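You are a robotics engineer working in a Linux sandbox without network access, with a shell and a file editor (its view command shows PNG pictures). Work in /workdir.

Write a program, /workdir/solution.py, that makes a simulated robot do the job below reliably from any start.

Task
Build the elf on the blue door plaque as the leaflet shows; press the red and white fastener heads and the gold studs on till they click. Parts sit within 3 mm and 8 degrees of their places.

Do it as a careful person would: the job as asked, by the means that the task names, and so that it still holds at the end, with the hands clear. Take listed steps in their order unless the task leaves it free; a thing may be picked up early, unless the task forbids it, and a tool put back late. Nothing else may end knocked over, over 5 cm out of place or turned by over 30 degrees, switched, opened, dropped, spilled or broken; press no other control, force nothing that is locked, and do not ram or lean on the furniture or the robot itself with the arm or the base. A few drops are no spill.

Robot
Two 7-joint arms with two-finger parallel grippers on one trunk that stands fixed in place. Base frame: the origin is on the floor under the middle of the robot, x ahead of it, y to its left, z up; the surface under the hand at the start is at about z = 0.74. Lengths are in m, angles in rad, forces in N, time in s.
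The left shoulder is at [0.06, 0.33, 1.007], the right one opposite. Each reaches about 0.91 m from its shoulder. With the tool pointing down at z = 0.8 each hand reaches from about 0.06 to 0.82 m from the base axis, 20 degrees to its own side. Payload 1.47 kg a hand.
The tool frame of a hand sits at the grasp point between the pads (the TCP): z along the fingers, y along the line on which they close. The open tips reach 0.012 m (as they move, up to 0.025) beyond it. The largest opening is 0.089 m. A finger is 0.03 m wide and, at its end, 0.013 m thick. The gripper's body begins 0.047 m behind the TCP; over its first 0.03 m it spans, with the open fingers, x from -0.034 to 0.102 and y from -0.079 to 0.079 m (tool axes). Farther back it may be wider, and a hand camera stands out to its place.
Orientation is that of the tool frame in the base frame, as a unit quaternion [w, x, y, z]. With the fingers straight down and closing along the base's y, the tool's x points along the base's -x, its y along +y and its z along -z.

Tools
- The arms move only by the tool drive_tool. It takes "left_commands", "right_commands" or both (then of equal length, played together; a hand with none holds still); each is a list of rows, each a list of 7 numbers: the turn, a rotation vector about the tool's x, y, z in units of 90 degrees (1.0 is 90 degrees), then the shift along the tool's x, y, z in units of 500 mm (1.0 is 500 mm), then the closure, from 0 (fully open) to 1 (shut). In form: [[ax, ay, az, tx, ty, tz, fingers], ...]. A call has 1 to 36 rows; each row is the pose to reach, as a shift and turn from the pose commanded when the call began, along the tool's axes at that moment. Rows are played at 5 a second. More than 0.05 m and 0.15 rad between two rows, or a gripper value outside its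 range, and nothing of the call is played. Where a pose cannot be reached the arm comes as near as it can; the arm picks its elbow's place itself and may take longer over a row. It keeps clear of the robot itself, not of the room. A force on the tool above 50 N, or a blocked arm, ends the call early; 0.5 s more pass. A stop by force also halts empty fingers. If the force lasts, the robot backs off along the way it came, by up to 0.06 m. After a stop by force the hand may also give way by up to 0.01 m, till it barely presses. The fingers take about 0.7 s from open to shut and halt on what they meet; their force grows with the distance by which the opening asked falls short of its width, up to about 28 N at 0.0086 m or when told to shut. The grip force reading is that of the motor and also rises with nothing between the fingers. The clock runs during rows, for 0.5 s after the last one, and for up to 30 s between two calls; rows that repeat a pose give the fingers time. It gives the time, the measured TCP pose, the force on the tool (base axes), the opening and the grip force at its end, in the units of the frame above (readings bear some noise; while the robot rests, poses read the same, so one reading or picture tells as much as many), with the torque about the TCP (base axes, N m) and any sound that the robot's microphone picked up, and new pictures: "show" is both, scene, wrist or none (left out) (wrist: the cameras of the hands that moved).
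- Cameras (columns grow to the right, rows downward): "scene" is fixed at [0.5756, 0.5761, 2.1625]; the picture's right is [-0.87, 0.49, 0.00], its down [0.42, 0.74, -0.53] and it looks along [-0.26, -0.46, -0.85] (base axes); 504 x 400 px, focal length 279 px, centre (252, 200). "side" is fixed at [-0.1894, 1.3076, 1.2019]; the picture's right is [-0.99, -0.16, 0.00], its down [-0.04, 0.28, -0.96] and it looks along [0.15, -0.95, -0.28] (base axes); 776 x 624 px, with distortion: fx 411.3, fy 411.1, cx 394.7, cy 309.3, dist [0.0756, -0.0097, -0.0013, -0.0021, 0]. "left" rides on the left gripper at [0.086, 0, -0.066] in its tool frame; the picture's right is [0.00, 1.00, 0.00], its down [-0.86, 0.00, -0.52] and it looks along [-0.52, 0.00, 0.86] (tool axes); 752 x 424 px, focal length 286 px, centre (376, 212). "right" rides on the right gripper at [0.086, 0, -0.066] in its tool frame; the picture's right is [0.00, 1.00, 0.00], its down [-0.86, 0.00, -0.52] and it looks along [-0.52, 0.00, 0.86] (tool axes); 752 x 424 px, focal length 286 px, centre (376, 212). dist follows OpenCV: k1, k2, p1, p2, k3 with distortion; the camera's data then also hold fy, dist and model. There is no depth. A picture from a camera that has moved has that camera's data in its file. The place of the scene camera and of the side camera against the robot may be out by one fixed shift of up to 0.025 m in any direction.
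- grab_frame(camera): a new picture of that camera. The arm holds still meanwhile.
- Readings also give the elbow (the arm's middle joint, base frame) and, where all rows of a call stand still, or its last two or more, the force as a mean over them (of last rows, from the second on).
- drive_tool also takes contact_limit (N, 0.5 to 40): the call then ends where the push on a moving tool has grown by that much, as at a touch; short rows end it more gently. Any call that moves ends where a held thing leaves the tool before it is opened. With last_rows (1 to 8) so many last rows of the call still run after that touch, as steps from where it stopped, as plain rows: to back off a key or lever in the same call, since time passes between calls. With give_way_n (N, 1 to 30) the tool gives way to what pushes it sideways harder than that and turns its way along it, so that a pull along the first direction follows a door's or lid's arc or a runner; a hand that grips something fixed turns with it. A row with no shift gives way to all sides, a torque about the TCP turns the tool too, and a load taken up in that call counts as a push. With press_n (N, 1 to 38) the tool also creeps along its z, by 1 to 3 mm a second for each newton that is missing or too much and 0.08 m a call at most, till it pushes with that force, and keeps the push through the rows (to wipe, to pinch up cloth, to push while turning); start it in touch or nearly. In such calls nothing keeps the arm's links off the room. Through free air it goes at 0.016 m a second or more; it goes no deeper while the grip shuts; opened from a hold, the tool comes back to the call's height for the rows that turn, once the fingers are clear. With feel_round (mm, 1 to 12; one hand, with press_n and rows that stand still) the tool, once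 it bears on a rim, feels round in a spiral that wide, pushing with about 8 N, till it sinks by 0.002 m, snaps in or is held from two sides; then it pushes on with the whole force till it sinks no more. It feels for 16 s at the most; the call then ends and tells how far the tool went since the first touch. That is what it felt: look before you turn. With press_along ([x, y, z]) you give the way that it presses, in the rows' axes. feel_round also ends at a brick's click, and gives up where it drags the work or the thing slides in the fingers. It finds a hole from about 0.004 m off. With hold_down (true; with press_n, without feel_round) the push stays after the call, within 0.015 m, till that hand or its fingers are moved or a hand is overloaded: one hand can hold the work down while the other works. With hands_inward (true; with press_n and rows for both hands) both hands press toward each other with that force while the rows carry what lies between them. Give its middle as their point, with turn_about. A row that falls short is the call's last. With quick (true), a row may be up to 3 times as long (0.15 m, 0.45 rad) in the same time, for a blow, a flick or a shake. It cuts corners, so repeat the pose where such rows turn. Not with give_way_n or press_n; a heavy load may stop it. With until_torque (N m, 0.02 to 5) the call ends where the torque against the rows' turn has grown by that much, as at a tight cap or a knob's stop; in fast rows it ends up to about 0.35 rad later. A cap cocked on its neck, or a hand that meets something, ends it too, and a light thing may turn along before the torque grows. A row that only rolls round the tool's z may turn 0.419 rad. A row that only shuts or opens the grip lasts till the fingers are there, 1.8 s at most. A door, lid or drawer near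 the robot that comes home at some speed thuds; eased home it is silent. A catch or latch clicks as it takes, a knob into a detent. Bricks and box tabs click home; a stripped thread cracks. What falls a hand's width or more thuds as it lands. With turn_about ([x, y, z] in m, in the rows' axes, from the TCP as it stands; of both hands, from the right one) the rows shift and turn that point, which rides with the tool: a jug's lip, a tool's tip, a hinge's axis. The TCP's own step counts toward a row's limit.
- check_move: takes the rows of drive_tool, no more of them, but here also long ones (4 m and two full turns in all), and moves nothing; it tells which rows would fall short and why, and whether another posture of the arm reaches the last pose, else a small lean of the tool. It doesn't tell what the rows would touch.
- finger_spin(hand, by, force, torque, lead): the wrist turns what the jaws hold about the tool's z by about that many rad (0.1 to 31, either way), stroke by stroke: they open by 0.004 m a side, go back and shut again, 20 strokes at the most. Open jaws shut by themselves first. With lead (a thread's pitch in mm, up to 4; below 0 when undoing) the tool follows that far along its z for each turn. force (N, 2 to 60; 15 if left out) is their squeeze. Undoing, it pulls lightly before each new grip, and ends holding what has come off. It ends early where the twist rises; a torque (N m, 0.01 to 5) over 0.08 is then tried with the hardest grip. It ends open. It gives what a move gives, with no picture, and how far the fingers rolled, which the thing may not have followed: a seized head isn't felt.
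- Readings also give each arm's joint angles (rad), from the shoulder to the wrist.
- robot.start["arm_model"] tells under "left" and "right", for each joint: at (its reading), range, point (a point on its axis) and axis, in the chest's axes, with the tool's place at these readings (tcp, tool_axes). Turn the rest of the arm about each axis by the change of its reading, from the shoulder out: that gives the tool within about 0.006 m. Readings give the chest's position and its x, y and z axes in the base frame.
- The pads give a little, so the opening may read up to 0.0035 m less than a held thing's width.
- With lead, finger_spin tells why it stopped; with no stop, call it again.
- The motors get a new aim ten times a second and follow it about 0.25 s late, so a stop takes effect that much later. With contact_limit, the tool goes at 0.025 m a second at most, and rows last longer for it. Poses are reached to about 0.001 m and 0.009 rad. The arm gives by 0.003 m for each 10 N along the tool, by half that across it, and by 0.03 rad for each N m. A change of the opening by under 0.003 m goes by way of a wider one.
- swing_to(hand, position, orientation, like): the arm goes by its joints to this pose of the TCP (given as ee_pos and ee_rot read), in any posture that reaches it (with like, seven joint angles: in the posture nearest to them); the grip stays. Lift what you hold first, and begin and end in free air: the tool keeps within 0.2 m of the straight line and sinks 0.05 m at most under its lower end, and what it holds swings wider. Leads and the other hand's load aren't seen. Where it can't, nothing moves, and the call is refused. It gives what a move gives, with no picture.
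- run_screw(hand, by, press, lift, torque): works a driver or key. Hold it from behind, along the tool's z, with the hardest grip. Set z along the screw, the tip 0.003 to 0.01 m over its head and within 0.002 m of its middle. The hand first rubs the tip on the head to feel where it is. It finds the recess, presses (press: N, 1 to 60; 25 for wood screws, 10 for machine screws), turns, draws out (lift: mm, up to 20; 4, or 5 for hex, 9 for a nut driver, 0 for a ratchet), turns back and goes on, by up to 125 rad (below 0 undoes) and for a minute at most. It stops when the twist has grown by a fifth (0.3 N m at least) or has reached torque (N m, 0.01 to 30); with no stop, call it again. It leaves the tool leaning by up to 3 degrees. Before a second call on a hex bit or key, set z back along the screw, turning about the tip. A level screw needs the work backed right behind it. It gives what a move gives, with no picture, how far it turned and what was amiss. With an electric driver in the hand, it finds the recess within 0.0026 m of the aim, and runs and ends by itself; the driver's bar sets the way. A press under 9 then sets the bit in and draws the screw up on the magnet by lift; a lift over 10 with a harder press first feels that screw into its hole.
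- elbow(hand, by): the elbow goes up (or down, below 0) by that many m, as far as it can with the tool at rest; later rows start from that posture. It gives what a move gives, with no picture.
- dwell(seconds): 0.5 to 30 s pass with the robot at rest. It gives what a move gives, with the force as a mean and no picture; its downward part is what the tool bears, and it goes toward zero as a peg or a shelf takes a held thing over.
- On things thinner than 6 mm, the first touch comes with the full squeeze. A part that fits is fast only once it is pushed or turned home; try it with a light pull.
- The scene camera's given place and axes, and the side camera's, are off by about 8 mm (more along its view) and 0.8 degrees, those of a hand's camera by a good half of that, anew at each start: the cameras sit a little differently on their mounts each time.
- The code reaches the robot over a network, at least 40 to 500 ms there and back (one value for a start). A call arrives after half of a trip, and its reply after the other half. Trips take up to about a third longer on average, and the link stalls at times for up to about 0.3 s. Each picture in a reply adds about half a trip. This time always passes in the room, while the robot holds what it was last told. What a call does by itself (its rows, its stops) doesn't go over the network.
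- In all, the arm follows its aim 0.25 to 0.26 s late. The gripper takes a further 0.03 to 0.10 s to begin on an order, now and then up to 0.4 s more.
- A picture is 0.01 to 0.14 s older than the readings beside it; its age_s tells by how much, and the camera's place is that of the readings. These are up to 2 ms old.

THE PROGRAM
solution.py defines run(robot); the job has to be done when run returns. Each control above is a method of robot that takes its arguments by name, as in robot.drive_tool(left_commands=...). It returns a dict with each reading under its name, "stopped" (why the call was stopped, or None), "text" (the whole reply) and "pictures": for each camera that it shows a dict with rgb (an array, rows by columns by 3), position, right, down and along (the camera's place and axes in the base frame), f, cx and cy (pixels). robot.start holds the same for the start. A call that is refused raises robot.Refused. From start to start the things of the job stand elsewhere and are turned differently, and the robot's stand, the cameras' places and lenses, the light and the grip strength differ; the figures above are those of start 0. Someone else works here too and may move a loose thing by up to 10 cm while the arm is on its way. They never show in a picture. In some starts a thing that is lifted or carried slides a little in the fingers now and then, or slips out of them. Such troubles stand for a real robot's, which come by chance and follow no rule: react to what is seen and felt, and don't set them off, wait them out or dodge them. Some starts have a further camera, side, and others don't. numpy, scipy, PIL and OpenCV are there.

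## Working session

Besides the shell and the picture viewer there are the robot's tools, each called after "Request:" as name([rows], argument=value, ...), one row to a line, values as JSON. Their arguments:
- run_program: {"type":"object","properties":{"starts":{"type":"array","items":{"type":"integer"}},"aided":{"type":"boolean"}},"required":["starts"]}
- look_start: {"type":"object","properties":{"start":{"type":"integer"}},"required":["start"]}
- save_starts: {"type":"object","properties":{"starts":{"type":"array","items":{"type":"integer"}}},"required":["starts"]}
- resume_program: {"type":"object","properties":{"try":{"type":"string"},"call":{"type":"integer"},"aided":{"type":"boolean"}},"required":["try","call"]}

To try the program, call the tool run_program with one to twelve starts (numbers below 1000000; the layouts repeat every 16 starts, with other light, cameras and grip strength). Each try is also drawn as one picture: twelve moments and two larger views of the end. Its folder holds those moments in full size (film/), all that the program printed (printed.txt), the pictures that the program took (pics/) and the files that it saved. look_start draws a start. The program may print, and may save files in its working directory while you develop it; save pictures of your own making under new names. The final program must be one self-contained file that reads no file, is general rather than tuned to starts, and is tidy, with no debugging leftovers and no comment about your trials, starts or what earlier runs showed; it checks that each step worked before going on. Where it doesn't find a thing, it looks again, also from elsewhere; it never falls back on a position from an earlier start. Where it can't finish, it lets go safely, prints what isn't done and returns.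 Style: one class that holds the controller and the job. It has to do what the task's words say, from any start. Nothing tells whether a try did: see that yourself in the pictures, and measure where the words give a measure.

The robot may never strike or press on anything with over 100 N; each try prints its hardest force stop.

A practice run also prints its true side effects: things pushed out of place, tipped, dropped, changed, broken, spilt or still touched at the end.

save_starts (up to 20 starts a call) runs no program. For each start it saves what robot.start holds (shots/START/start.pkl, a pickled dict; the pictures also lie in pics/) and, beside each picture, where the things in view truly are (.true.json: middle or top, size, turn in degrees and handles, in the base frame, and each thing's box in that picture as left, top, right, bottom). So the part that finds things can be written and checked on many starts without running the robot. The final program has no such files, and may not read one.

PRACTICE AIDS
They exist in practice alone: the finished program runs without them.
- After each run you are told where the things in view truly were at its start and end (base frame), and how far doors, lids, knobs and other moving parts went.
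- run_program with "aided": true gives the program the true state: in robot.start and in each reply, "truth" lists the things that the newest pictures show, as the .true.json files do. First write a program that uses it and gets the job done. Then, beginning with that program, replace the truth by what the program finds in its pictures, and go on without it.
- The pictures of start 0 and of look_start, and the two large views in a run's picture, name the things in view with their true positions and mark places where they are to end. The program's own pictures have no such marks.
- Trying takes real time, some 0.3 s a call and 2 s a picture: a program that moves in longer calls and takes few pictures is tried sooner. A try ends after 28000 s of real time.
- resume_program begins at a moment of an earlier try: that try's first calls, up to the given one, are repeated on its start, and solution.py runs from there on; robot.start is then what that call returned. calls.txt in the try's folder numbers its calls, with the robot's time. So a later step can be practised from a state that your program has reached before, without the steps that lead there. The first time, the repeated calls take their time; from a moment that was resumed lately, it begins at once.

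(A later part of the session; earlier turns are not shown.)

```bash
cd /workdir; cat src/45_job.py src/50_run.py
```

```text
    # ------------------------------------------------------------ keeping track of the things

    def open_seats(self):
        return [seat for seat in chain(*self.steps) if not seat.done]

    def seated(self):
        return [Record(shape=seat.shape, pose=self.plaque @ seat.pose) for seat in chain(*self.steps)
                if seat.done or seat.perched]

    def relief(self, without=None):
        things = self.seated() + [thing for thing in self.loose if thing is not without]
        return make_relief(self.grid, self.ground, self.plaque, self.leaflet, things)

    def survey(self):
        """Set up both hands' cameras and map the table."""
        views = [self.view_from(hand, self.robot.start["pictures"][hand]) for hand in SIDE]
        for hand in SIDE:
            self.raise_elbow(hand)
        self.plaque, views = self.find_plaque(views), []
        for hand in SIDE:
            views += self.calibrate(hand)
            views += [self.look_at(hand, self.plaque[:3, 3] + (x, SIDE[hand] * y, 0), 0.28) for x, y in SURVEY_SPOTS]
        self.last_place = self.plaque[:3, 3]
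        self.leaflet = find_leaflet(views, self.plaque)
        self.grid = ground_grid(self.last_place + (0.09, 0, 0), (0.42, 0.72), MM)
        self.ground = np.full(self.grid.shape, TABLE_Z, np.float32)
        for board in find_boards(views, self.plaque):
            fill(self.ground, cells(self.grid, board), BOARD_Z)
        self.update(views, self.last_place + (0.03, 0, 0), TABLE_HALF)
        return True

    def update(self, views, middle, half):
        """Take what these pictures show for all that lies loose in a stretch of the table."""
        def within(thing):
            place = place_of(thing)
            return (abs(place - middle)[:2] < half).all() and any(sees(view, place) for view in views)

        plaque = refine_plaque(views[0], self.plaque)
        for seat in takewhile(lambda seat: not seat.shape.flat, self.open_seats()):
            if all(sees(view, apply(self.plaque, seat.pose[:3, 3]), 0.7) for view in views):
                seat.perched = cap_on_peg(views, seat.shape, plaque @ seat.pose)
        seated, others = self.seated(), [thing for thing in self.loose if thing.shape.flat and not within(thing)]
        parts = [fit for thing in self.loose if thing.shape.flat and within(thing) and (fit := confirm(views, thing))]
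        seats = [seat for seat in self.open_seats() if seat.shape.flat]
        parts += find_parts(views, lacking(seats, parts), middle, half, seated + others + parts)
        missing = lacking(seats, others + parts)
        parts += surest(find_strays(views[-2:], missing, middle, np.min(half), seated + others + parts), missing)
        caps = find_caps(views, middle, half + 0.012, others + parts, seated, self.plaque, self.leaflet)
        self.loose = [thing for thing in self.loose if not within(thing)
                      and (thing.shape.flat or all(distance(thing, cap) > 0.011 for cap in caps))] + parts + caps
        patch = ground_grid(self.grid.xy[cell_index(self.grid, middle)], half, MM)
        foam, shown = find_foam(views, patch, seated + others + parts + caps)
        index = cell_index(self.grid, patch.xy[shown])
        on_board = self.ground[index] > TABLE_Z + MM
        self.ground[index] = np.where(on_board, np.where(foam[shown], FOAM_Z, BOARD_Z), TABLE_Z)

    def note_miss(self, thing, tool=np.eye(4)):
        self.failures.append(Record(place=place_of(thing), tool=tool))

    def misses(self, thing):
        """How often the hands have failed to take a thing where it lies."""
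        return sum(same_spot(failure.place, thing) for failure in self.failures)

    def candidates(self, seats):
        """The loose things that could go on these seats; of each shape only the surest, as many as are needed."""
        things = sorted((thing for thing in self.loose if self.misses(thing) < 4),
                        key=lambda thing: 0.15 * self.misses(thing) - thing.score)
        return [thing for number, thing in enumerate(things)
                if count_of(thing.shape, things[:number]) < count_of(thing.shape, seats)]

    def look_round(self, place, turn=0.0):
        views = self.look_closely(nearer_hand(place), place, 0.24, turn)
        self.track_plaque(views)
        self.update(views, place, 0.13)

    def search(self, seats):
        """Look over the table, each time from other sides, till something for these seats turns up."""
        turn = (0.0, 0.8, -0.8)[self.searches % 3]
        self.searches += 1
        spots = [self.plaque[:3, 3] + (x, y, 0) for x in (-0.11, 0.11) for y in (-0.42, -0.21, 0, 0.21, 0.42)]
        for spot in [self.last_place] + sorted(spots, key=lambda spot: np.linalg.norm(spot - self.last_place)):
            self.look_round(spot, turn)
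            if self.candidates(seats) or any(seat.perched for seat in seats):
                return
        self.failures.clear()
        raise RuntimeError(f"no {seats[0].shape.name} is to be seen")

    def inspect(self, hand, thing):
        """Look closely at a loose thing and at what lies round it."""
        self.last_place = place_of(thing)
        turn, farther = ((0, 0), (0.9, 0.02), (-0.9, 0.04), (1.6, 0.06))[self.misses(thing) % 4]
        away = ((0.21 if thing.shape.knob else 0.16) + farther) if thing.shape.flat else 0.16
        views = self.look_closely(hand, self.last_place, away, turn)
        self.update(views, self.last_place, 0.1)
        near = [other for other in self.loose if other.shape is thing.shape and distance(other, thing) < 0.02]
        nearest = min(near, key=lambda other: distance(other, thing), default=thing)
        found = confirm(views, nearest, self.relief(nearest))
        self.loose = [other for other in self.loose if other is not nearest]
        if not found or any(covers(other, place_of(found)) for other in self.seated() if not other.shape.flat):
            self.note_miss(thing)
            raise RuntimeError(f"the {thing.shape.name} isn't where it was")
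        found.views, found.score = views, max(found.score, nearest.score)
        self.loose = [other for other in self.loose if distance(other, found) > 8 * MM] + [found]
        return found

    # ------------------------------------------------------------ handling one thing

    def load_of(self, hand):
        return self.load if self.load and self.load.hand == hand else None

    def check_load(self, hand):
        load = self.load_of(hand)
        if load and self.width(hand) < 0.5 * load.width:
            self.load, self.last_place = None, np.r_[self.tool(hand)[:2, 3], PLAQUE_Z]
            raise RuntimeError(f"the {load.shape.name} slipped out of the fingers")

    def tool_for(self, at):
        """The tool's pose that brings the load to this pose."""
        return at @ inv(self.load.pose)

    def reach_down(self, hand, thing, move):
        """Bring the open fingers down on both sides of a thing. Gives the thing's pose and the way back up."""
        self.park(OTHER[hand])
        self.travel(hand, raised(move.source @ move.grip, 0.055), move.width + 2 * FINGER_GAP)
        source = last_check(self.look(hand), thing, move.source)
        if source is None:
            raise RuntimeError(f"the {thing.shape.name} has moved")
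        target = source @ move.grip
        up = unit((0, 0, 1) - target[:3, 1] * target[2, 1])
        if self.ease(hand, moved(target, 0.012 * up), step=0.01, contact_limit=4, rest=0):
            self.ease(hand, target, step=2.5 * MM, contact_limit=3)
        if self.tool(hand)[2, 3] - target[2, 3] > min(move.overlap - 1.8 * MM, 2.5 * MM):
            raise RuntimeError(f"the fingers don't get down beside the {thing.shape.name}")
        return source, up

    def pick_up(self, thing, move):
        hand, shape = move.hand, thing.shape
        self.note_miss(thing, move.source @ move.grip)
        source, up = self.reach_down(hand, thing, move)
        # A light squeeze comes first, so that fingers which miss the thing's sides don't wedge themselves over it.
        for opening in (move.width - (5 if shape.flat else 3) * MM, 0):
            self.set_opening(hand, opening)
            if self.clicked() or not move.bounds[0] < self.width(hand) < move.bounds[1]:
                self.set_opening(hand, max(self.width(hand), move.width) + 2 * FINGER_GAP)
                raise RuntimeError(f"the fingers have no proper hold of the {shape.name}")
        held = inv(self.tool(hand)) @ source
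        held[1, 3] = inv(move.grip)[1, 3]
        self.load = Record(hand=hand, shape=shape, pose=held, width=self.width(hand), source=source)
        if not self.move(hand, moved(self.tool(hand), 0.012 * up), step=4 * MM, rest=0, contact_limit=10):
            self.check_load(hand)
            self.let_go()
            raise RuntimeError(f"the {shape.name} doesn't come up")
        self.loose = [other for other in self.loose if other is not thing]
        self.rise(hand)
        self.check_load(hand)
        self.failures = [failure for failure in self.failures if not same_spot(failure.place, thing)]

    def let_go(self):
        hand, self.load = self.load.hand, None
        self.set_opening(hand, self.width(hand) + 2 * FINGER_GAP)
        self.rise(hand)

    def lower(self, at):
        """Bring the load to this pose, or till it touches down."""
        hand = self.load.hand
        self.travel(hand, self.tool_for(at))
        if self.ease(hand, self.tool_for(raised(at, 8 * MM)), step=0.01, contact_limit=4, rest=0):
            self.ease(hand, self.tool_for(at), step=2.5 * MM, contact_limit=3)
        self.check_load(hand)

    def lay_down(self, at):
        """Lay the load down loose; gives it as a loose thing."""
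        self.lower(at)
        self.loose.append(Record(shape=self.load.shape, pose=self.tool(self.load.hand) @ self.load.pose, score=1.0))
        self.let_go()
        return self.loose[-1]

    def topple(self, at):
        """Stand a face-down part on its edge, let it fall over, and look where it has come to lie."""
        self.lower(at)
        hand, self.load, self.last_place = self.load.hand, None, np.r_[at[:2, 3], PLAQUE_Z]
        self.set_opening(hand, FULL_OPENING)
        self.move(hand, raised(self.tool(hand), 0.06), step=0.015)
        self.look_round(self.last_place)

    def line_up(self, place, offset):
        """Hold the load just over its pegs, as one picture shows it and the plaque. Gives the pose it has to reach."""
        hand = self.load.hand
        self.travel(hand, self.tool_for(self.plaque @ place.aim))
        view = self.look(hand)
        self.track_plaque([view])
        self.load.pose = inv(view.tool) @ measure_load(view, self.load)
        aim = moved(refine_plaque(view, self.plaque) @ place.aim, unit(view.tool[:3, :2].T * (1, 1, 0)).T @ offset)
        over = self.tool_for(raised(aim, place.seat.slide + 2 * MM))
        self.ease(hand, clear_of_table(over, self.load), over, step=5 * MM, contact_limit=6)
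        return aim

    def height_over(self, aim):
        self.check_load(self.load.hand)
        return (self.tool(self.load.hand) @ self.load.pose)[2, 3] - aim[2, 3]

    def slide_down(self, aim, place):
        """Push a flat part down its pegs; where it catches on their tips, the next push gives way more softly."""
        hand = self.load.hand
        arrived = self.ease(hand, self.tool_for(raised(aim, place.lift)), step=2 * MM, contact_limit=6, give_way_n=2)
        for _ in range(2):
            if not arrived and (left := self.height_over(aim) - place.lift) > 1.5 * MM:
                arrived = self.ease(hand, raised(self.tool(hand), -left), step=MM, contact_limit=6, give_way_n=1)
        return self.height_over(aim) < min(place.seat.slide - 3 * MM, 6.3 * MM)

    def press_on(self, aim):
        hand = self.load.hand
        for limit in (6, 12):
            deeper = raised(self.tool(hand), -self.height_over(aim) - limit * ARM_GIVE - MM)
            self.ease(hand, deeper, step=MM, contact_limit=limit, give_way_n=1)
            if self.clicked():
                return True
            if self.height_over(aim) > CAP_SOCKET - 2 * MM:
                break
        if self.height_over(aim) < 1.5 * MM:
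            # It may be fast all the same, and the hand would then lift the plaque by it.
            self.last_place = aim[:3, 3]
            self.let_go()
            raise RuntimeError("a cap went down its peg with no click")
        return False

    def press_home(self, seat):
        """Press on a cap that has fallen onto its peg. One that has clicked before bears the push at its seat."""
        seat.perched, at = False, self.plaque @ seat.pose
        hand, bearing = plan_press(self.relief(), at)
        self.last_place = at[:3, 3]
        self.park(OTHER[hand])
        self.travel(hand, raised(bearing, 0.02), 0)
        self.ease(hand, raised(bearing, 6 * MM), step=5 * MM, contact_limit=4)
        self.ease(hand, raised(bearing, -7 * MM), step=MM, contact_limit=10)
        seat.done = self.clicked() or abs(self.tool(hand)[2, 3] - bearing[2, 3]) < 2.3 * MM
        self.rise(hand)
        if not seat.done:
            raise RuntimeError(f"the {seat.name} doesn't press home")

    def put_on(self, place):
        """Bring the load down the pegs of its seat; a cap is pressed on till it clicks."""
        seat, load = place.seat, self.load
        for offset in np.array(OFFSETS) * MM:
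            aim = self.line_up(place, offset)
            if self.slide_down(aim, place) if seat.shape.flat else self.press_on(aim):
                seat.done, filled = True, Record(shape=seat.shape, pose=aim)
                self.loose = [thing for thing in self.loose if not covers(filled, place_of(thing))]
                return self.let_go()
            # The load has come down on a peg's tip, and that tells how high it sits in the hand.
            error = self.height_over(aim) - (seat.slide - 0.4 * MM)
            if 0.6 * MM < abs(error) < 4 * MM:
                load.pose = inv(self.tool(load.hand)) @ raised(self.tool(load.hand) @ load.pose, -error)
        raise RuntimeError(f"the {seat.name} doesn't go on")

    def plan(self, thing, seats, most=3):
        relief, own = self.relief(thing), [seat for seat in seats if seat.shape is thing.shape and not seat.perched]
        goals = toppling_places(relief, thing.shape) if thing.shape.face_down else seat_places(self.plaque, own)
        move = plan_move(relief, thing, goals, self.failures, most)
        if most and not thing.shape.flat and (move.cost == np.inf or self.misses(thing) % 3 == 2):
            rescue = plan_rescue(relief, thing, self.failures)
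            return rescue if rescue.cost < np.inf else move
        return move

    def fit_one(self, seats):
        """Bring the thing that is easiest to take onto one of these seats, with regrips where they are needed."""
        # What has fallen onto the plaque comes first, since it may be in the others' way.
        move, thing = min(((self.plan(thing, seats, 0), thing) for thing in self.candidates(seats)),
                          key=lambda option: min(option[0].cost, 9) + 3 * self.misses(option[1])
                          - 10 * on_plaque(self.plaque, place_of(option[1])))
        hand = move.hand if move.cost < np.inf else nearer_hand(place_of(thing))
        for _ in range(6):
            thing = self.inspect(hand, thing)
            move = self.plan(thing, seats)
            if move.cost == np.inf:
                self.note_miss(thing)
                raise RuntimeError(f"there is no way to take the {thing.shape.name} to its seat")
            self.pick_up(thing, move)
            if move.place.seat:
                return self.put_on(move.place)
            if thing.shape.face_down and slope_of(move.place.pose) > np.pi / 2:
                return self.topple(move.place.pose)
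            thing, hand = self.lay_down(move.place.pose), move.hand
        raise RuntimeError(f"the {thing.shape.name} doesn't come to lie as it should")

    def put_aside(self):
        """Lay the load on a free place or, if the arm doesn't get to one, on what is right under it."""
        load, relief = self.load, self.relief()
        places = [place for rest in rests_for(relief, load.shape, False) for place in rest.down]
        costs, which = hold_costs(relief, bundle([(inv(load.pose), load.width, 0, 0)]), places)
        side = list(SIDE).index(load.hand)
        try:
            self.lay_down(places[which[side, 0]].pose if costs[side, 0] < np.inf else load.source)
        finally:
            if self.load:
                tool = self.tool(load.hand)
                self.last_place = np.r_[tool[:2, 3], PLAQUE_Z]
                self.ease(load.hand, raised(tool, TABLE_Z - tool[2, 3]), step=5 * MM, contact_limit=3)
                self.let_go()

    def recover(self):
        """After trouble: lay down what is still held, or else get clear and look at the place anew."""
        if self.load:
            self.put_aside()
        else:
            for hand in SIDE:
                self.rise(hand)
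            self.look_round(self.last_place)

    # ------------------------------------------------------------ the job

    def check_seats(self, seats):
        """See whether the flat parts sit on these seats; those that don't, seen from two sides, count as open again."""
        doubted = [seat for seat in seats if seat.shape.flat]
        for turn in (0.0, 0.7):
            if not doubted:
                return
            middle = apply(self.plaque, np.mean([apply(seat.pose, seat.shape.middle) for seat in doubted], 0))
            views = self.look_closely(nearer_hand(middle), middle, 0.23, turn)
            self.track_plaque(views)
            plaque = refine_plaque(views[0], self.plaque)
            doubted = [seat for seat in doubted if not sits(views, seat.shape, plaque @ seat.pose)]
        for seat in doubted:
            print(f"The {seat.name} doesn't sit as it should.")
            seat.done = False
            self.loose.append(Record(shape=seat.shape, pose=plaque @ seat.pose, score=1.0))
        self.update(views, middle, 0.16)

    def advance(self, seats):
        """Fill one more of the seats of a step. Tells whether all are filled and have been found to be."""
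        waiting = [seat for seat in seats if not seat.done]
        if perched := [seat for seat in waiting if seat.perched]:
            self.press_home(perched[0])
        elif self.candidates(waiting):
            self.fit_one(waiting)
        elif waiting:
            self.search(waiting)
        if all(seat.done for seat in seats):
            self.check_seats(seats)
        return all(seat.done for seat in seats)

    def clear_hands(self):
        if self.load:
            self.put_aside()
        for hand in SIDE:
            self.park(hand)
        return True

    def persist(self, task, tries, *arguments):
        """Repeat a task till it tells of success, and recover from trouble in between. Tells whether it succeeded."""
        troubled = False
        for _ in range(tries):
            try:
                if troubled and self.grid:
                    self.recover()
                troubled = False
                if task(*arguments):
                    return True
            except (RuntimeError, self.robot.Refused) as trouble:
                print(f"Trouble: {trouble}.")
                troubled = True
        return False

    def build(self):
        if self.persist(self.survey, 3):
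            for seats in self.steps:
                if not self.persist(self.advance, 3 * len(seats) + 16, seats):
                    break
        if not self.persist(self.clear_hands, 3):
            print("The hands aren't clear.")
        missing = [seat.name for seat in self.open_seats()]
        print(f"Not done: {', '.join(missing)}." if missing else "The elf is built.")


def run(robot):
    ElfBuilder(robot).build()
```

```bash
cd /workdir; cat src/25_plan.py
```

```text
# ---------------------------------------------------------------- the leaflet's steps

def peg_tip(name, side):
    return np.array(PEGS[name]) * (side, 1, 1) * MM


def make_steps():
    """The seats on the plaque, grouped by the leaflet's steps.

    slide is how far a thing goes down its pegs; perched tells of a cap that has fallen onto its peg by itself.
    """
    drawings = {drawing.name: drawing for drawing in DRAWINGS}
    sides = ((1, "right"), (-1, "left"))

    def seat(name, shape, place, slide):
        return Record(name=name, shape=shape, pose=place, slide=slide, done=False, perched=False)

    def link(kind, upper, lower, side, word):
        start, end = peg_tip(upper, side), peg_tip(lower, side)
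        place = flat_pose(*(start + end)[:2] / 2, THICK, np.arctan2(end[1] - start[1], end[0] - start[0]))
        return seat(f"{word} {kind}", drawings[kind], place, start[2])

    def cover(name, drawing, floor=THICK, tip=peg_tip("hip", 1)[2]):
        return seat(name, drawing, flat_pose(*drawing.origin, floor + THICK, 0), tip - floor)

    def cap(colour, peg, side, word):
        place = pose(None, peg_tip(peg, side) + (0, 0, CAP_HEIGHT / 2 - CAP_SOCKET))
        return seat(f"{CAPS[colour].name} at the {word} {peg}", CAPS[colour], place, CAP_SOCKET)

    capped = (("red", "shoulder"), ("red", "hip"), ("white", "elbow"), ("white", "knee"), ("gold", "ankle"))
    return [[link(*joints, *side) for joints in (("thigh", "hip", "knee"), ("sleeve", "shoulder", "elbow"))
             for side in sides],
            [cover("tunic", drawings["tunic"])],
            [cover(f"{word} {kind}", drawings[kind + (" (mirrored)" if side < 0 else "")])
             for kind in ("boot", "hand") for side, word in sides],
            [cap(*joint, *side) for joint in capped for side in sides],
            [cover("head", drawings["head"], HEAD_SPACER[2] * MM, EYE_PEGS[0][2] * MM)]]


def make_fittings():
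    """Points that cover the tops of the plaque's pegs and spacers."""
    tips = [peg_tip(name, side) for name in PEGS for side in (-1, 1)] + list(np.array(EYE_PEGS) * MM)
    middle, half, height = (np.array(value) * MM for value in HEAD_SPACER)
    return np.vstack([face(circle(tip[:2], PEG_RADIUS), tip[2]) for tip in tips] + [face(box(middle, half), height)]
                     + [face(circle(peg_tip(name, side)[:2], radius * MM), THICK)
                        for name, radius in SPACERS.items() for side in (-1, 1)])


FITTINGS = make_fittings()


# ---------------------------------------------------------------- grips

def bundle(grips):
    """Grips as arrays: the tool's pose, the width, how far the pads overlap the thing's side, and a cost."""
    tools, widths, overlaps, costs = map(np.array, zip(*grips))
    return Record(tools=tools, widths=widths, overlaps=overlaps, costs=costs)


def edge_grips(outline, top, depths, pivot):
    """Grips where the pads meet opposite edges of an outline squarely; those far from the pivot cost more."""
    outline, grips = along_outline(outline, 0.2 * MM), []
    for yaw in np.arange(0, 360, 10) * DEG:
        # along points to the camera's side of the tool, across is the line on which the fingers close.
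        along, across = -heading(yaw), heading(yaw + np.pi / 2)
        places = np.arange((outline @ along).min(), (outline @ along).max(), MM)
        slices = abs(outline @ along - places[:, None]) < 0.6 * MM
        high, low = (side * np.where(slices, side * outline @ across, -1).max(1) for side in (1, -1))
        slant = np.maximum(*(abs(np.gradient(cv2.blur(edge, (1, 3))[:, 0], MM)) for edge in (high, low)))
        square = (slant < 0.22) & (high - low < FULL_OPENING - 4 * FINGER_GAP) & (high - low > 8 * MM)
        for tilt, depth in product(np.array((-20, 0, 15, 30, 45, 55, 65)) * DEG, depths):
            # The pad's stretch beside its lowest corner that lies lower than the part's top.
            slope = max(np.tan(abs(tilt)), 1e-3)
            ends = np.array([-depth * slope, min(depth / slope, 2 * PAD_HALF * np.cos(tilt))]) * (-1 if tilt < 0 else 1)
            firm = ends * (1 - 2 * MM / depth) if tilt else ends + (3 * MM, -3 * MM)
            for corner in np.arange(places[0] - 0.03, places[-1] + 0.03, (6 if tilt == 0 else 2) * MM):
                touched, held = ((min(span) <= places) & (places <= max(span))
                                 for span in (corner + ends, corner + firm))
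                if not (held & square).any():
                    continue
                far, near = high[touched].max(), low[touched].min()
                contacts = places[held & square & (high - low > far - near - 0.4 * MM)]
                if not len(contacts):
                    continue
                turn = tool_turn(yaw, tilt)
                tip = np.r_[corner * along + (far + near) / 2 * across, top - depth]
                tool = pose(turn, tip - turn @ (PAD_HALF * (1 if tilt < 0 else -1), 0, tip_depth(far - near)))
                lever = abs(contacts - pivot @ along).min()
                aside = abs(contacts.mean() - corner - firm.mean()) / np.ptp(firm)
                grips.append((tool, far - near, depth, lever / 0.03 + 0.6 * (depth != depths[0]) + aside
                              + 0.8 * abs(tilt - 10 * DEG) + 2 * slant[np.isin(places, contacts)].min()))
    return grips


def part_grips(drawing):
    """Tool poses in a flat part's frame: on its knob, if it has one, and on its edges."""
    knob = drawing.knob
    if not knob:
        return edge_grips(drawing.outline, 0, (4.4 * MM, 3 * MM), np.zeros(2))
    return (edge_grips(knob.outline, knob.height, knob.height - np.array((3.5, 5)) * MM, drawing.middle)
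            + [(*grip, cost + 3) for *grip, cost in edge_grips(drawing.outline, 0, (4.4 * MM,), drawing.middle)])


def cap_grips():
    """Tool poses in a cap's frame where the pads hold its straight side, from any way, or else its two ends."""
    side = np.c_[np.zeros(14), np.zeros(14), np.linspace(-5.25, 1.25, 14) * MM]
    tip, grips = tip_depth(2 * CAP_RADIUS), []
    asides = np.array((-11, -9, -7, -4, 0, 4, 7, 9, 11)) * MM
    for tilt, aside, depth in product(np.arange(-180, 180, 10) * DEG, asides, np.arange(-1, 10) * MM):
        turn = tool_turn(0, tilt)
        tool = pose(turn, -turn @ (aside, 0, tip - depth))
        # The pads must reach past the cap's axis to both sides, or they would squeeze it out.
        points = apply(inv(tool), side + np.array([-2 * MM, 2 * MM])[:, None, None] * (1, 0, 0))
        overlap = 0.5 * MM * ((abs(points[..., 0]) < PAD_HALF) & (points[..., 2] < tip)).all(0).sum()
        if overlap >= 2.5 * MM:
            grips.append((tool, 2 * CAP_RADIUS, overlap, 0.4 * max(5.5 * MM - overlap, 0) / MM + abs(aside) / 0.05
                          + 0.4 * abs(np.sin(tilt - 5 * DEG))))
    for way, aside, depth in product((-1, 1), asides, np.array((3, 4.5, 6)) * MM):
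        turn = np.array([(0, way, 0), (0, 0, way), (1, 0, 0)]).T
        tool = pose(turn, -turn @ (aside, 0, tip_depth(CAP_HEIGHT) - depth))
        grips.append((tool, CAP_HEIGHT, depth + MM, 4 - 0.4 * depth / MM + abs(aside) / 0.02))
    return grips


def ball_grips():
    """Tool poses round a point where the pads hold a cap at that point whichever way it lies."""
    tip, grips = tip_depth(2 * CAP_RADIUS), []
    asides, depths = np.array((-13, -11, -8, 0, 8, 11, 13)) * MM, np.array((-3, -1.5, 0.5, 2, 4)) * MM
    for tilt, roll, aside, depth in product(np.arange(-30, 61, 10), (0, -15, 15), asides, depths):
        turn = tool_turn(0, tilt * DEG, roll * DEG)
        grips.append((pose(turn, -turn @ (aside, 0, tip - depth)), 2 * CAP_RADIUS + MM, max(depth, MM) + 2.5 * MM,
                      4 - min(depth, 3 * depth, PAD_HALF - abs(aside)) / MM + abs(roll) / 15))
    return grips


def press_poses():
    """Tool poses in a cap's frame where the ends of the shut fingers bear on its dome."""
    back = tip_depth(0) + CAP_HEIGHT / 2 + 0.5 * MM
    return [(pose(tool_turn(0, tilt * DEG)) @ pose(None, (aside * MM, 0, -back)), 0, 0, (abs(tilt) + abs(aside)) / 10)
            for tilt in range(-10, 41, 10) for aside in (-9, 0, 9)]


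BALL = Record(flat=False, grips=bundle(ball_grips()))
PRESS = Record(flat=False, grips=bundle(press_poses()))


def grips_of(shape):
    shape.grips = shape.grips or bundle(part_grips(shape) if shape.flat else cap_grips())
    return shape.grips


def alike(shape, at):
    """The poses in which a thing looks just as it does at this one."""
    count = 24 if not shape.flat else 2 if shape.symmetric else 1
    return [at @ flat_pose(0, 0, 0, 2 * np.pi * turn / count) for turn in range(count)]


# ---------------------------------------------------------------- room for the hand

# Points on a finger, as its x, its distance out from the pad and its distance back from the tip.
FINGER_CORNERS = np.array([(x, y, 0) for x in (-15, 15) for y in (1, 16.5)]) * MM
FINGER_SKIN = np.array([(x, y, 0) for x in range(-15, 16, 3) for y in (1, 5, 9, 13, 16.5)]
                       + [(x, y + 0.35 * back * (y > 9), back) for x in (-15, 15) for y in (2, 9, 16.5)
                          for back in (3, 7, 12, 18, 25, 32)]
                       + [(x, 16.5 + 0.35 * back, back) for x in (-9, -3, 3, 9) for back in (7, 14, 22)]) * MM
GRIPPER_SKIN = np.array([(x, y, z) for y in np.linspace(-79, 79, 9)
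                         for x, z in ((-34, -47), (0, -47), (34, -47), (68, -47), (102, -47), (-34, -77))]
                        + [(118, y, -80) for y in (-25, 0, 25)]
                        + [(*rim, z) for rim in circle((0, 0), 55, 8) for z in (-130, -200)]) * MM


def make_relief(grid, ground, plaque, leaflet, things):
    """How high the table and all on it stand, also widened by several margins."""
    ground = ground.copy()
    fill(ground, cells(grid, apply(plaque, box((0, 0), PLAQUE_HALF))), PLAQUE_Z)
    heights = np.maximum(ground, leaflet_height(leaflet, grid.xy), dtype=np.float32)
    points = np.vstack([apply(plaque, FITTINGS)] + [apply(thing.pose, thing.shape.top) for thing in things])
    np.maximum.at(heights, cell_index(grid, points), points[:, 2])
    return Record(grid=grid, ground=ground, plaque=plaque, taken=cv2.dilate(np.uint8(heights > ground), disc(6)) > 0,
                  widened=[cv2.dilate(heights, kernel) for kernel in (disc(1), disc(2), disc(4), np.ones((25, 25)))])


def finger_points(tools, widths, skin):
    local = np.stack(np.broadcast_arrays(skin[:, 0], widths[:, None] / 2 + skin[:, 1],
                                         tip_depth(widths)[:, None] - skin[:, 2]), -1)
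    return np.concatenate([local, local * (1, -1, 1)], 1) @ tools[:, :3, :3].transpose(0, 2, 1) + tools[:, None, :3, 3]


def crowding(relief, tools, widths, skin):
    """How tight it is for the hand at these poses: 0 with room all round, infinite where it would collide."""
    points = finger_points(tools, widths, skin)
    index = cell_index(relief.grid, points)
    close, near, wide = ((heights[index] - points[..., 2]).max(1) / MM for heights in relief.widened[:3])
    cost = np.where(close > 0.8, np.inf, 2 * np.clip(close + 0.7, 0, None) + 2.5 * (near > 0.8) + 0.7 * (wide > 0.8))
    if skin is FINGER_SKIN:
        points = GRIPPER_SKIN @ tools[:, :3, :3].transpose(0, 2, 1) + tools[:, None, :3, 3]
        body = (relief.widened[3][cell_index(relief.grid, points)] - points[..., 2]).max(1) / MM
        cost += np.where(body > -4, np.inf, np.clip(body + 12, 0, None) / 8)
    return cost


def hold_costs(relief, grips, places):
    """For each hand and grip, the cost of holding a thing at the best of these places, and that place's number."""
    best, which = np.full((2, len(grips.tools)), np.inf), np.zeros((2, len(grips.tools)), int)
    for number, place in enumerate(places):
        tools = place.pose @ grips.tools
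        index = np.flatnonzero((tools[:, 2, 2] < -0.4) & (abs(tools[:, 2, 1]) < 0.55))
        for skin in (FINGER_CORNERS, FINGER_SKIN):
            cost = crowding(relief, tools[index], grips.widths[index], skin)
            index, cost = index[cost < np.inf], cost[cost < np.inf]
        if place.seat:
            # The camera tells the place of the thing in the hand less well the flatter it looks at it.
            cost += 0.4 / unit(tools[index, :3, :3] @ (FINGER_TIPS - CAMERA_PLACE))[:, 2] ** 2 - 0.4
            # A part that is held far from its holes turns in the fingers when the pegs rub.
            cost += ((grips.tools[index, :2, :3] @ FINGER_TIPS + grips.tools[index, :2, 3]) ** 2).sum(1) / 0.035 ** 2
        loads = np.array([strain(hand, tools[index]) for hand in SIDE])
        cost = np.where(loads < 1, cost + 2 * loads ** 2 + place.cost, np.inf)
        which[:, index] = np.where(cost < best[:, index], number, which[:, index])
        best[:, index] = np.minimum(cost, best[:, index])
    return best, which


# ---------------------------------------------------------------- planning a move

REGRIP_COST = 3.0


def seat_places(plaque, seats):
    """Where a thing may be let go on these seats: a flat part may also be left to slide the last bit by itself."""
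    return [Record(pose=raised(plaque @ at, lift * MM), cost=0.35 * lift * seat.shape.flat, seat=seat, aim=at,
                   lift=lift * MM)
            for seat in seats for at in alike(seat.shape, seat.pose)
            for lift in ((0.5, 2.5, 5) if seat.shape.flat else (-0.3,))]


def free_places(relief, shape):
    """Some poses, well apart, in which a thing could be laid down on the plaque or next to it."""
    spots = ground_grid(relief.plaque[:3, 3], (0.13, 0.26), 0.015).xy.reshape(-1, 2)
    footprint = shape.top[::7, :2] - shape.middle if shape.flat else face(circle((0, 0), 0.024), 0)[::7, :2]
    places = []
    for yaw in np.arange(0, 180 if shape.flat and shape.symmetric else 360, 30) * DEG:
        turn = flat_pose(0, 0, 0, yaw)
        index = cell_index(relief.grid, spots[:, None] + apply(turn, footprint)[:, :2])
        levels = relief.ground[index]
        costs = np.ptp(levels, axis=1) / (4 * MM if shape.flat else 0.1 * MM) + (levels.max(1) < PLAQUE_Z - MM) * 3.0
        costs = np.where(relief.taken[index].any(1) | (costs > (4 if shape.flat else 1)), np.inf, costs)
        for _ in range(5):
            number = np.argmin(costs + np.linalg.norm(spots - (0.55, 0), axis=1))
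            if costs[number] < np.inf:
                at = moved(turn @ pose(None, (*-shape.middle, 0)), (*spots[number], levels[number].max()))
                places.append(Record(pose=at, cost=costs[number]))
                costs[np.linalg.norm(spots - spots[number], axis=1) < 0.07] = np.inf
    return places


def toppling_places(relief, back):
    """Poses in which a face-down part stands on its edge, past upright, and falls face up onto a free place."""
    places = []
    for place, way in product(free_places(relief, back.front)[::2], heading(np.arange(0, 360, 40) * DEG)):
        lying = place.pose @ nudge((0, 0, 0, 0, np.pi, 0))
        foot = min(apply(lying, back.outline), key=lambda point: point[:2] @ way)
        for lean, drop, cost in ((60, 2, 0), (70, 2, 0.8), (60, 14, 1.2), (70, 14, 2)):
            at = nudge((*foot, *lean * DEG * way[::-1] * (1, -1), 0)) @ moved(lying, -foot)
            places.append(Record(pose=raised(at, drop * MM), cost=0.3 * place.cost + cost, seat=None))
    return places


def rests_for(relief, shape, flips):
    """Ways to lay a thing down for a new grip: each has the poses to let go in and those to take it up from."""
    def laid(place, slope, drop, cost):
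        at = place.pose @ cap_pose((0, 0, 0), 0, slope * DEG)
        at = raised(at, place.pose[2, 3] - underside(shape, at) + drop * MM)
        return [Record(pose=at @ flat_pose(0, 0, 0, spin), cost=place.cost + cost, seat=None)
                for spin in ((0, np.pi) if not shape.flat or shape.symmetric else (0,))]

    rests = []
    for place in free_places(relief, shape):
        # A cap that is let go at a slant falls onto its base, or onto its side.
        standing = [(0, 0.3, 0)] + [(0, 2.0, 1)] * shape.flat + [(15, 0.5, 0.5), (15, 2.5, 1.2)] * flips
        lying = [(90, 0.5, 0), (105, 0.5, 0.3), (105, 2.5, 1.0)]
        for ways in [standing] + [lying] * flips:
            rests.append(Record(down=[way for values in ways for way in laid(place, *values)],
                                up=laid(place, ways[0][0], 0, 0)))
    return rests


def plan_move(relief, thing, goals, failures, most=3):
    """The hand, grip and place for the next move of a thing toward one of the goals, with up to so many regrips."""
    grips = grips_of(thing.shape)
    sources = [Record(pose=at, cost=0.0, seat=None) for at in alike(thing.shape, thing.pose)]
    first, source = hold_costs(relief, grips, sources)
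    tools = np.array([place.pose for place in sources])[source] @ grips.tools
    for failure in failures:
        first += 3 * ((np.linalg.norm(tools[..., :3, 3] - failure.tool[:3, 3], axis=-1) < 0.02)
                      & (abs(tools[..., :3, 1] @ failure.tool[:3, 1]) > 0.9))
    onward, which = hold_costs(relief, grips, goals)
    places = list(goals)
    if most and (first + grips.costs + onward).min() > REGRIP_COST + 2 and first.min() < np.inf:
        rests = rests_for(relief, thing.shape, not thing.shape.flat and bool(slope_of(thing.pose) > np.pi / 4))
        for rest in rests:
            rest.take, rest.lay = hold_costs(relief, grips, rest.up)[0], hold_costs(relief, grips, rest.down)
            rest.number = len(places)
            places += rest.down
        for _ in range(most):
            for rest, value in [(rest, (rest.take + grips.costs + onward).min()) for rest in rests]:
                cost = rest.lay[0] + REGRIP_COST + value
                which, onward = np.where(cost < onward, rest.number + rest.lay[1], which), np.minimum(cost, onward)
    costs = first + grips.costs + onward
    hand, grip = np.unravel_index(costs.argmin(), costs.shape)
    width = grips.widths[grip]
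    bounds = (width - 3.5 * MM, width + 3.5 * MM) if thing.shape.flat else (width - 1.4 * MM, 2 * CAP_RADIUS + 1.4 * MM)
    return Record(cost=costs.min(), hand=list(SIDE)[hand], grip=grips.tools[grip], overlap=grips.overlaps[grip],
                  width=width, bounds=bounds, source=sources[source[hand, grip]].pose, place=places[which[hand, grip]])


def plan_rescue(relief, cap, failures):
    """A move that lifts a cap out of a tight spot with no heed of its axis and lays it down in the open."""
    goals = [Record(pose=raised(place.pose, CAP_RADIUS), cost=place.cost, seat=None)
             for place in free_places(relief, cap.shape)]
    move = plan_move(relief, Record(shape=BALL, pose=pose(None, place_of(cap))), goals, failures, 0)
    turn = inv(move.source) @ cap.pose
    move.grip, move.source, move.place.pose = inv(turn) @ move.grip, cap.pose, move.place.pose @ turn
    move.bounds = (9 * MM, 2 * CAP_RADIUS + 3.5 * MM)
    return move


def plan_press(relief, seat):
    """The hand and the tool's pose to bear on the cap on this seat, with room to go deeper should there be none."""
    places = [Record(pose=raised(at, -3 * MM), cost=0.0, seat=None) for at in alike(PRESS, seat)]
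    costs, which = hold_costs(relief, PRESS.grips, places)
    if costs.min() == np.inf:
        raise RuntimeError("there is no room to press on the cap")
    hand, number = np.unravel_index((costs + PRESS.grips.costs).argmin(), costs.shape)
    return list(SIDE)[hand], raised(places[which[hand, number]].pose, 3 * MM) @ PRESS.grips.tools[number]
```

```bash
cd /workdir; cat src/00_head.py; cut -c1-160 src/05_data.py | grep -v '^ *"[A-Za-z0-9+/=]*"$' | head -100
```

```text
"""Build the elf on the door plaque, in the leaflet's order.

Lengths are in m and angles in rad unless a comment says otherwise. Poses are 4x4 matrices. The plaque's frame has its
origin in the middle of the plaque's face, y toward the elf's head and z up. A flat part's frame lies in its printed
face.
"""
from itertools import chain, permutations, product, takewhile
from types import SimpleNamespace as Record

import cv2
import numpy as np
from scipy.optimize import least_squares
from scipy.spatial import cKDTree
from scipy.spatial.transform import Rotation

MM = 0.001
DEG = np.pi / 180

# The robot.
SIDE = {"left": 1, "right": -1}
OTHER = {"left": "right", "right": "left"}
DOWN = np.diag([-1.0, 1.0, -1.0])
FULL_OPENING = 0.089
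PAD_HALF = 0.015
FINGER_THICK = 0.013
FINGER_TIPS = np.array([0.0, 0.0, 0.02])
FINGER_GAP = 3.5 * MM
ARM_GIVE = 0.3 * MM  # for each newton along the tool
CAMERA_PLACE = np.array([0.086, 0.0, -0.066])
CAMERA_SLANT = 31 * DEG
CAMERA_DOUBT = 0.5 * MM
SHOULDER = np.array([0.06, 0.33, 1.007])
REACH = 0.635
PARKING = np.array([0.46, 0.5, 0.98])
SWING_Z = 0.9
EASY_JOINTS = np.array([(-1.7, -2.0, -1.6, -3.05, -2.2, 0, -2.95), (1.7, 2.0, 1.6, 3.05, 2.2, 2.9, 2.95)])

# The kit.
TABLE_Z = 0.740
BOARD_Z = TABLE_Z + 6 * MM
FOAM_Z = TABLE_Z + 15 * MM
PLAQUE_Z = TABLE_Z + 14 * MM
PLAQUE_HALF = np.array([0.125, 0.165])
PLAQUE_BLUE = np.array([105, 122, 159])
PLAQUE_SEARCH = ((0.62, 0.03), (0.72, 0.03), (0.5, 0.03), (0.62, 0.18), (0.62, -0.15))
LEAFLET_HALF = 0.215
LEAFLET_LEAN = 30 * DEG
CLEAR_Z = PLAQUE_Z + 35 * MM
SURVEY_SPOTS = ((0.12, 0.22), (0.12, 0.44), (-0.11, 0.44), (-0.11, 0.22))
TABLE_HALF = np.array([0.3, 0.56])
THICK = 5.5 * MM
HOLE_RADIUS = 2.75 * MM
PEG_RADIUS = 2.4 * MM
CAP_RADIUS = 7 * MM
CAP_HEIGHT = 11 * MM
CAP_SOCKET = 6.2 * MM

# Where a thing is tried on its pegs, one after the other: mm along the tool's x and y.
OFFSETS = ((0, 0), (0, 0), (1.4, 0), (-1.4, 0), (0, 1.2), (0, -1.2))

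# Pegs on the plaque's +x side, in mm: x, y and the height of the tip.
PEGS = {"shoulder": (31.0, 26.4, 17.7), "elbow": (67.65, 13.3, 17.7), "wrist": (80.4, -7.35, 13.0),
        "hip": (22.5, -49.15, 17.7), "knee": (32.6, -83.8, 17.7), "ankle": (38.2, -138.8, 17.7)}
EYE_PEGS = ((-14.25, 64.6, 19.0), (9.85, 64.6, 19.0))

# Spacers on the plaque, in mm: the radius of those round a peg, and the middle, half sizes and height of the head's.
SPACERS = {"wrist": 9.5, "ankle": 12.5}
HEAD_SPACER = ((-3.5, 97.5), (20.0, 40.0), 11.3)

# Holes of the flat parts, in mm.
HOLES = {"sleeve": ((-19.45, 0), (19.45, 0)), "thigh": ((-18.05, 0), (18.05, 0)),
         "hand": ((67.55, 13.45), (80.55, -7.6)), "boot": ((32.6, -83.75), (38.2, -138.85)),
         "tunic": ((-31, 26.4), (31, 26.4), (-22.5, -49.15), (22.5, -49.15)), "head": ((-14.25, 64.6), (9.85, 64.6))}

# Raised knobs, in mm: middle, half sizes and height.
KNOBS = {"tunic": ((0.0, -32.3), (9.0, 7.0), 10.5), "head": ((-1.4, 53.6), (6.0, 6.0), 12.5)}

PAINT = {"card": (225, 222, 220), "green": (112, 174, 100), "pine": (64, 120, 100), "red": (218, 68, 38),
         "skin": (230, 190, 160), "orange": (240, 155, 50), "tan": (185, 152, 92), "black": (42, 42, 44),
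         "hole": (55, 52, 50)}

# The snow flakes printed on the plaque: x,y in the plaque's frame, in units of 0.01 mm.
FLAKES = """
    -9246,15085 7855,15044 6771,14483 -11632,11194 -9747,12319 -8232,9235 7547,10774 8038,9140 -11057,7178 -8240,8261
    -7924,7136 5894,8290 7312,7358 7537,8308 8012,7424 10389,8836 10612,8256 11513,8789 -8516,6169 -7650,6067
    -6532,5518 4997,5933 6212,6299 -11857,4102 -10700,3885 -9807,3592 6946,4082 8337,4857 8370,3606 9613,3914
    11471,4983 -8392,2108 9088,1580 9670,2831 11396,2022 11970,2215 -9885,-7 -5349,-25 10262,-94 -11017,-2748
    -5800,-2541 7193,-3984 11362,-3578 -7075,-6317 10635,-6336 11077,-5437 4968,-7693 6310,-8093 10352,-7778
    -9017,-10041 -7543,-10192 -6310,-9683 -669,-9719 10401,-10486 -9861,-12191 -8293,-11167 -575,-12921 6434,-12337
    9109,-11754 -11453,-13657 -9877,-13016 -8661,-13009 -8210,-13782 -7619,-13342 1099,-13235
"""

# The print of each flat part as coloured polygons, painted in this order: x,y in units of 0.1 mm. "card" is the
# outline. Hand and boot are those for the plaque's +x side; the other two are their mirror images.
PRINTS = {
    "sleeve": """
        card: -303,15 -302,-21 -291,-52 -278,-71 -249,-95 -209,-109 -6,-140 232,-103 257,-90 283,-65 303,-15 302,21
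            291,52 278,71 249,95 209,109 6,140 -232,103 -257,90 -283,65;
        green: -295,13 -295,-13 -287,-41 -271,-67 -245,-88 -209,-101 -6,-132 20,-131 228,-96 253,-83 276,-61 287,-41
            295,-13 295,13 287,41 271,67 245,88 209,101 6,132 -20,131 -228,96 -253,83 -276,61 -287,41;
    """,
    "thigh": """
        card: -317,28 -319,-13 -308,-57 -286,-92 -248,-123 -185,-142 -14,-169 52,-165 190,-141 240,-127 274,-104
            296,-78 310,-52 319,-13 317,28 302,69 286,92 248,123 185,142 14,169 -52,165 -190,141 -240,127 -286,92
            -308,57;
        red: -309,26 -311,-11 -300,-55 -279,-88 -244,-116 -185,-134 -14,-161 52,-157 190,-133 236,-120 270,-97 292,-70
            303,-47 311,-11 309,26 295,65 279,88 244,116 185,134 14,161 -52,157 -190,133 -236,120 -256,108 -279,88
            -300,55;
    """,
    "hand": """
        card: 596,196 570,175 554,142 552,92 562,50 592,-2 656,-74 661,-112 678,-147 676,-187 687,-217 712,-239
            768,-252 779,-267 790,-300 784,-350 751,-462 754,-500 773,-510 786,-506 807,-488 825,-488 836,-498
            849,-531 859,-537 879,-532 904,-510 918,-511 943,-529 961,-527 976,-506 977,-450 986,-435 1009,-432
            1042,-452 1055,-449 1065,-438 1063,-402 1012,-266 1003,-207 1010,-188 1025,-172 1091,-130 1112,-111
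            1119,-96 1115,-78 1105,-70 1087,-68 1052,-79 1008,-102 983,-99 971,-82 961,-51 943,-29 933,5 921,25 897,43
            859,50 844,59 794,186 765,221 732,227 687,201;
        green: 750,219 729,218 689,193 662,190 609,192 600,189 581,176 563,144 560,94 565,68 578,34 604,-4 645,-50
            663,-65 671,-65 698,-48 728,-38 742,-12 762,4 778,10 816,5 831,18 838,30 839,40 830,71 786,184 764,212;
        skin: 1105,-79 1098,-76 1083,-77 1056,-86 1010,-110 938,-128 929,-133 860,-202 781,-230 778,-245 795,-286
            798,-324 759,-464 758,-484 764,-500 780,-500 792,-490 799,-478 817,-419 823,-407 832,-402 838,-417
            847,-504 857,-528 863,-530 875,-525 885,-506 888,-488 888,-420 890,-410 895,-408 901,-415 925,-501
            941,-520 952,-522 959,-519 966,-510 970,-493 969,-453 958,-379 958,-359 961,-355 968,-356 986,-375
            1010,-417 1027,-437 1042,-444 1055,-439 1059,-430 1055,-404 1004,-268 997,-238 995,-205 1001,-187
            1015,-170 1051,-143 1087,-123 1105,-107 1111,-95 1110,-85;
    """,
    "boot": """
        card: 234,-742 204,-765 182,-792 159,-833 152,-868 156,-906 187,-986 185,-999 159,-1043 160,-1081 185,-1116
            233,-1132 246,-1143 249,-1157 244,-1179 255,-1203 259,-1254 256,-1280 207,-1317 189,-1344 177,-1380
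            175,-1419 183,-1445 185,-1483 200,-1526 223,-1552 256,-1567 294,-1567 347,-1558 366,-1561 432,-1611
            474,-1624 513,-1619 568,-1589 597,-1587 649,-1595 698,-1578 727,-1554 748,-1511 749,-1469 736,-1441
            717,-1422 694,-1411 681,-1411 671,-1422 678,-1450 675,-1465 664,-1475 648,-1476 625,-1467 582,-1437
            550,-1428 541,-1406 559,-1384 562,-1367 547,-1323 515,-1279 472,-1261 460,-1244 453,-1112 462,-1097
            501,-1070 515,-1039 512,-1006 475,-957 484,-866 468,-821 433,-774 400,-749 368,-733 303,-722 261,-730;
        green: 193,-1410 197,-1427 193,-1441 197,-1489 209,-1521 229,-1544 249,-1555 265,-1558 294,-1557 347,-1548
            365,-1550 379,-1557 438,-1603 466,-1613 493,-1614 509,-1610 539,-1590 567,-1579 598,-1577 641,-1586
            670,-1580 692,-1570 718,-1549 733,-1523 740,-1500 737,-1465 727,-1446 711,-1430 693,-1421 684,-1421
            681,-1429 691,-1453 687,-1473 666,-1486 643,-1485 620,-1476 578,-1446 547,-1441 536,-1436 524,-1407
            515,-1395 517,-1387 532,-1379 532,-1375 482,-1369 452,-1355 429,-1357 412,-1371 403,-1410 385,-1436
            376,-1443 364,-1440 344,-1420 336,-1407 329,-1385 318,-1374 305,-1368 283,-1370 248,-1395 205,-1404;
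        pine: 550,-1357 531,-1314 516,-1294 499,-1280 483,-1274 472,-1273 461,-1277 440,-1298 416,-1312 367,-1324
            327,-1325 305,-1322 282,-1314 260,-1298 252,-1298 228,-1311 201,-1343 187,-1383 185,-1416 192,-1437
            259,-1422 283,-1408 293,-1398 299,-1397 305,-1403 312,-1425 325,-1443 363,-1477 377,-1482 392,-1473
            424,-1433 432,-1416 436,-1389 441,-1384 447,-1384 473,-1397 519,-1401 525,-1390 551,-1377;
        red: 448,-1236 440,-1230 399,-1249 356,-1259 308,-1260 274,-1253 269,-1260 280,-1271 309,-1277 370,-1276
            398,-1270 441,-1249;
        red: 444,-1152 441,-1145 436,-1143 398,-1160 342,-1175 306,-1177 258,-1169 254,-1177 265,-1187 287,-1193
            323,-1197 353,-1196 382,-1191 414,-1180 437,-1167;
        red: 364,-742 316,-732 286,-734 256,-742 231,-756 202,-782 171,-831 163,-862 164,-895 197,-981 199,-997
            173,-1034 167,-1063 176,-1092 191,-1108 204,-1115 225,-1121 267,-1123 385,-1106 473,-1081 492,-1065
            502,-1047 505,-1036 502,-1009 490,-990 473,-977 464,-964 474,-882 472,-859 465,-838 444,-803 424,-780
            399,-760;
    """,
    "tunic": """
        card: -477,409 -500,375 -498,362 -419,350 -405,325 -488,150 -470,137 -421,131 -330,146 -312,121 -359,24
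            -425,-77 -430,-139 -417,-191 -437,-227 -506,-285 -588,-306 -630,-354 -637,-426 -599,-492 -540,-524
            -495,-567 -410,-567 -340,-619 -296,-619 -226,-596 -181,-614 -127,-614 -82,-658 -33,-666 15,-649 88,-659
            152,-624 216,-615 259,-587 337,-596 369,-585 407,-554 484,-550 618,-447 639,-378 605,-304 542,-270
            475,-277 414,-211 413,-92 310,103 324,127 412,124 474,152 428,224 382,326 396,350 449,355 465,366 456,394
            423,426 402,435 -446,432;
        green: -502,-301 -494,-309 -467,-320 -415,-321 -379,-343 -334,-343 -293,-379 -279,-380 -246,-370 -198,-378
            -165,-400 -140,-445 -92,-446 -57,-468 -43,-469 -9,-444 8,-437 24,-437 54,-447 80,-463 126,-440 170,-442
            178,-434 189,-406 220,-380 243,-372 300,-378 325,-348 361,-330 394,-331 415,-311 460,-296 466,-285
            399,-207 404,-179 400,-167 410,-134 399,-76 315,67 304,69 291,52 287,90 -286,90 -290,-23 -310,56 -318,64
            -329,63 -362,4 -405,-54 -420,-90 -422,-137 -417,-163 -410,-177 -395,-187 -391,-196 -409,-200 -440,-242
            -465,-266 -495,-286;
        pine: -492,372 -491,366 -482,361 -436,358 -383,363 -375,356 -412,290 -440,217 -480,161 -480,152 -470,145
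            -398,140 -349,151 -319,167 -306,166 -300,156 -302,126 -325,67 -309,56 -292,-27 -283,-44 -273,-46 -254,-41
            -173,-2 -139,24 -115,52 -109,53 -103,46 -93,2 -76,-30 -33,-91 -11,-116 -1,-120 8,-117 26,-96 77,-15 89,10
            100,53 109,53 139,22 161,7 258,-36 274,-39 284,-27 295,59 312,73 293,127 294,149 304,153 338,136 379,129
            438,138 459,147 467,157 427,208 381,310 356,349 357,358 364,363 424,360 457,368 457,378 443,397 407,426
            -441,425 -457,417;
        tan: -202,370 -204,360 -197,337 -161,304 -160,291 -167,267 -163,240 -148,231 -103,221 -86,183 -62,166 -47,166
            -6,183 46,165 64,168 82,208 93,220 107,226 133,227 147,235 153,259 141,300 150,312 178,331 183,344 179,362
            162,371 -41,396 -181,379;
        black: 404,-177 398,-173 348,-210 312,-222 205,-219 116,-267 107,-262 -99,-262 -108,-250 -203,-223 -358,-209
            -365,-214 -352,-224 -276,-259 -116,-316 -106,-329 116,-329 241,-286 329,-247 378,-215 396,-208 402,-198;
    """,
    "head": """
        card: -607,1521 -635,1507 -660,1474 -669,1396 -714,1355 -728,1321 -727,1282 -691,1227 -642,1205 -616,1153
            -589,1129 -601,1076 -594,1025 -569,996 -531,978 -522,947 -473,886 -492,829 -517,821 -605,892 -636,896
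            -650,867 -628,817 -588,768 -501,693 -443,560 -407,530 -350,514 -324,469 -214,361 -114,306 -94,270 -72,254
```

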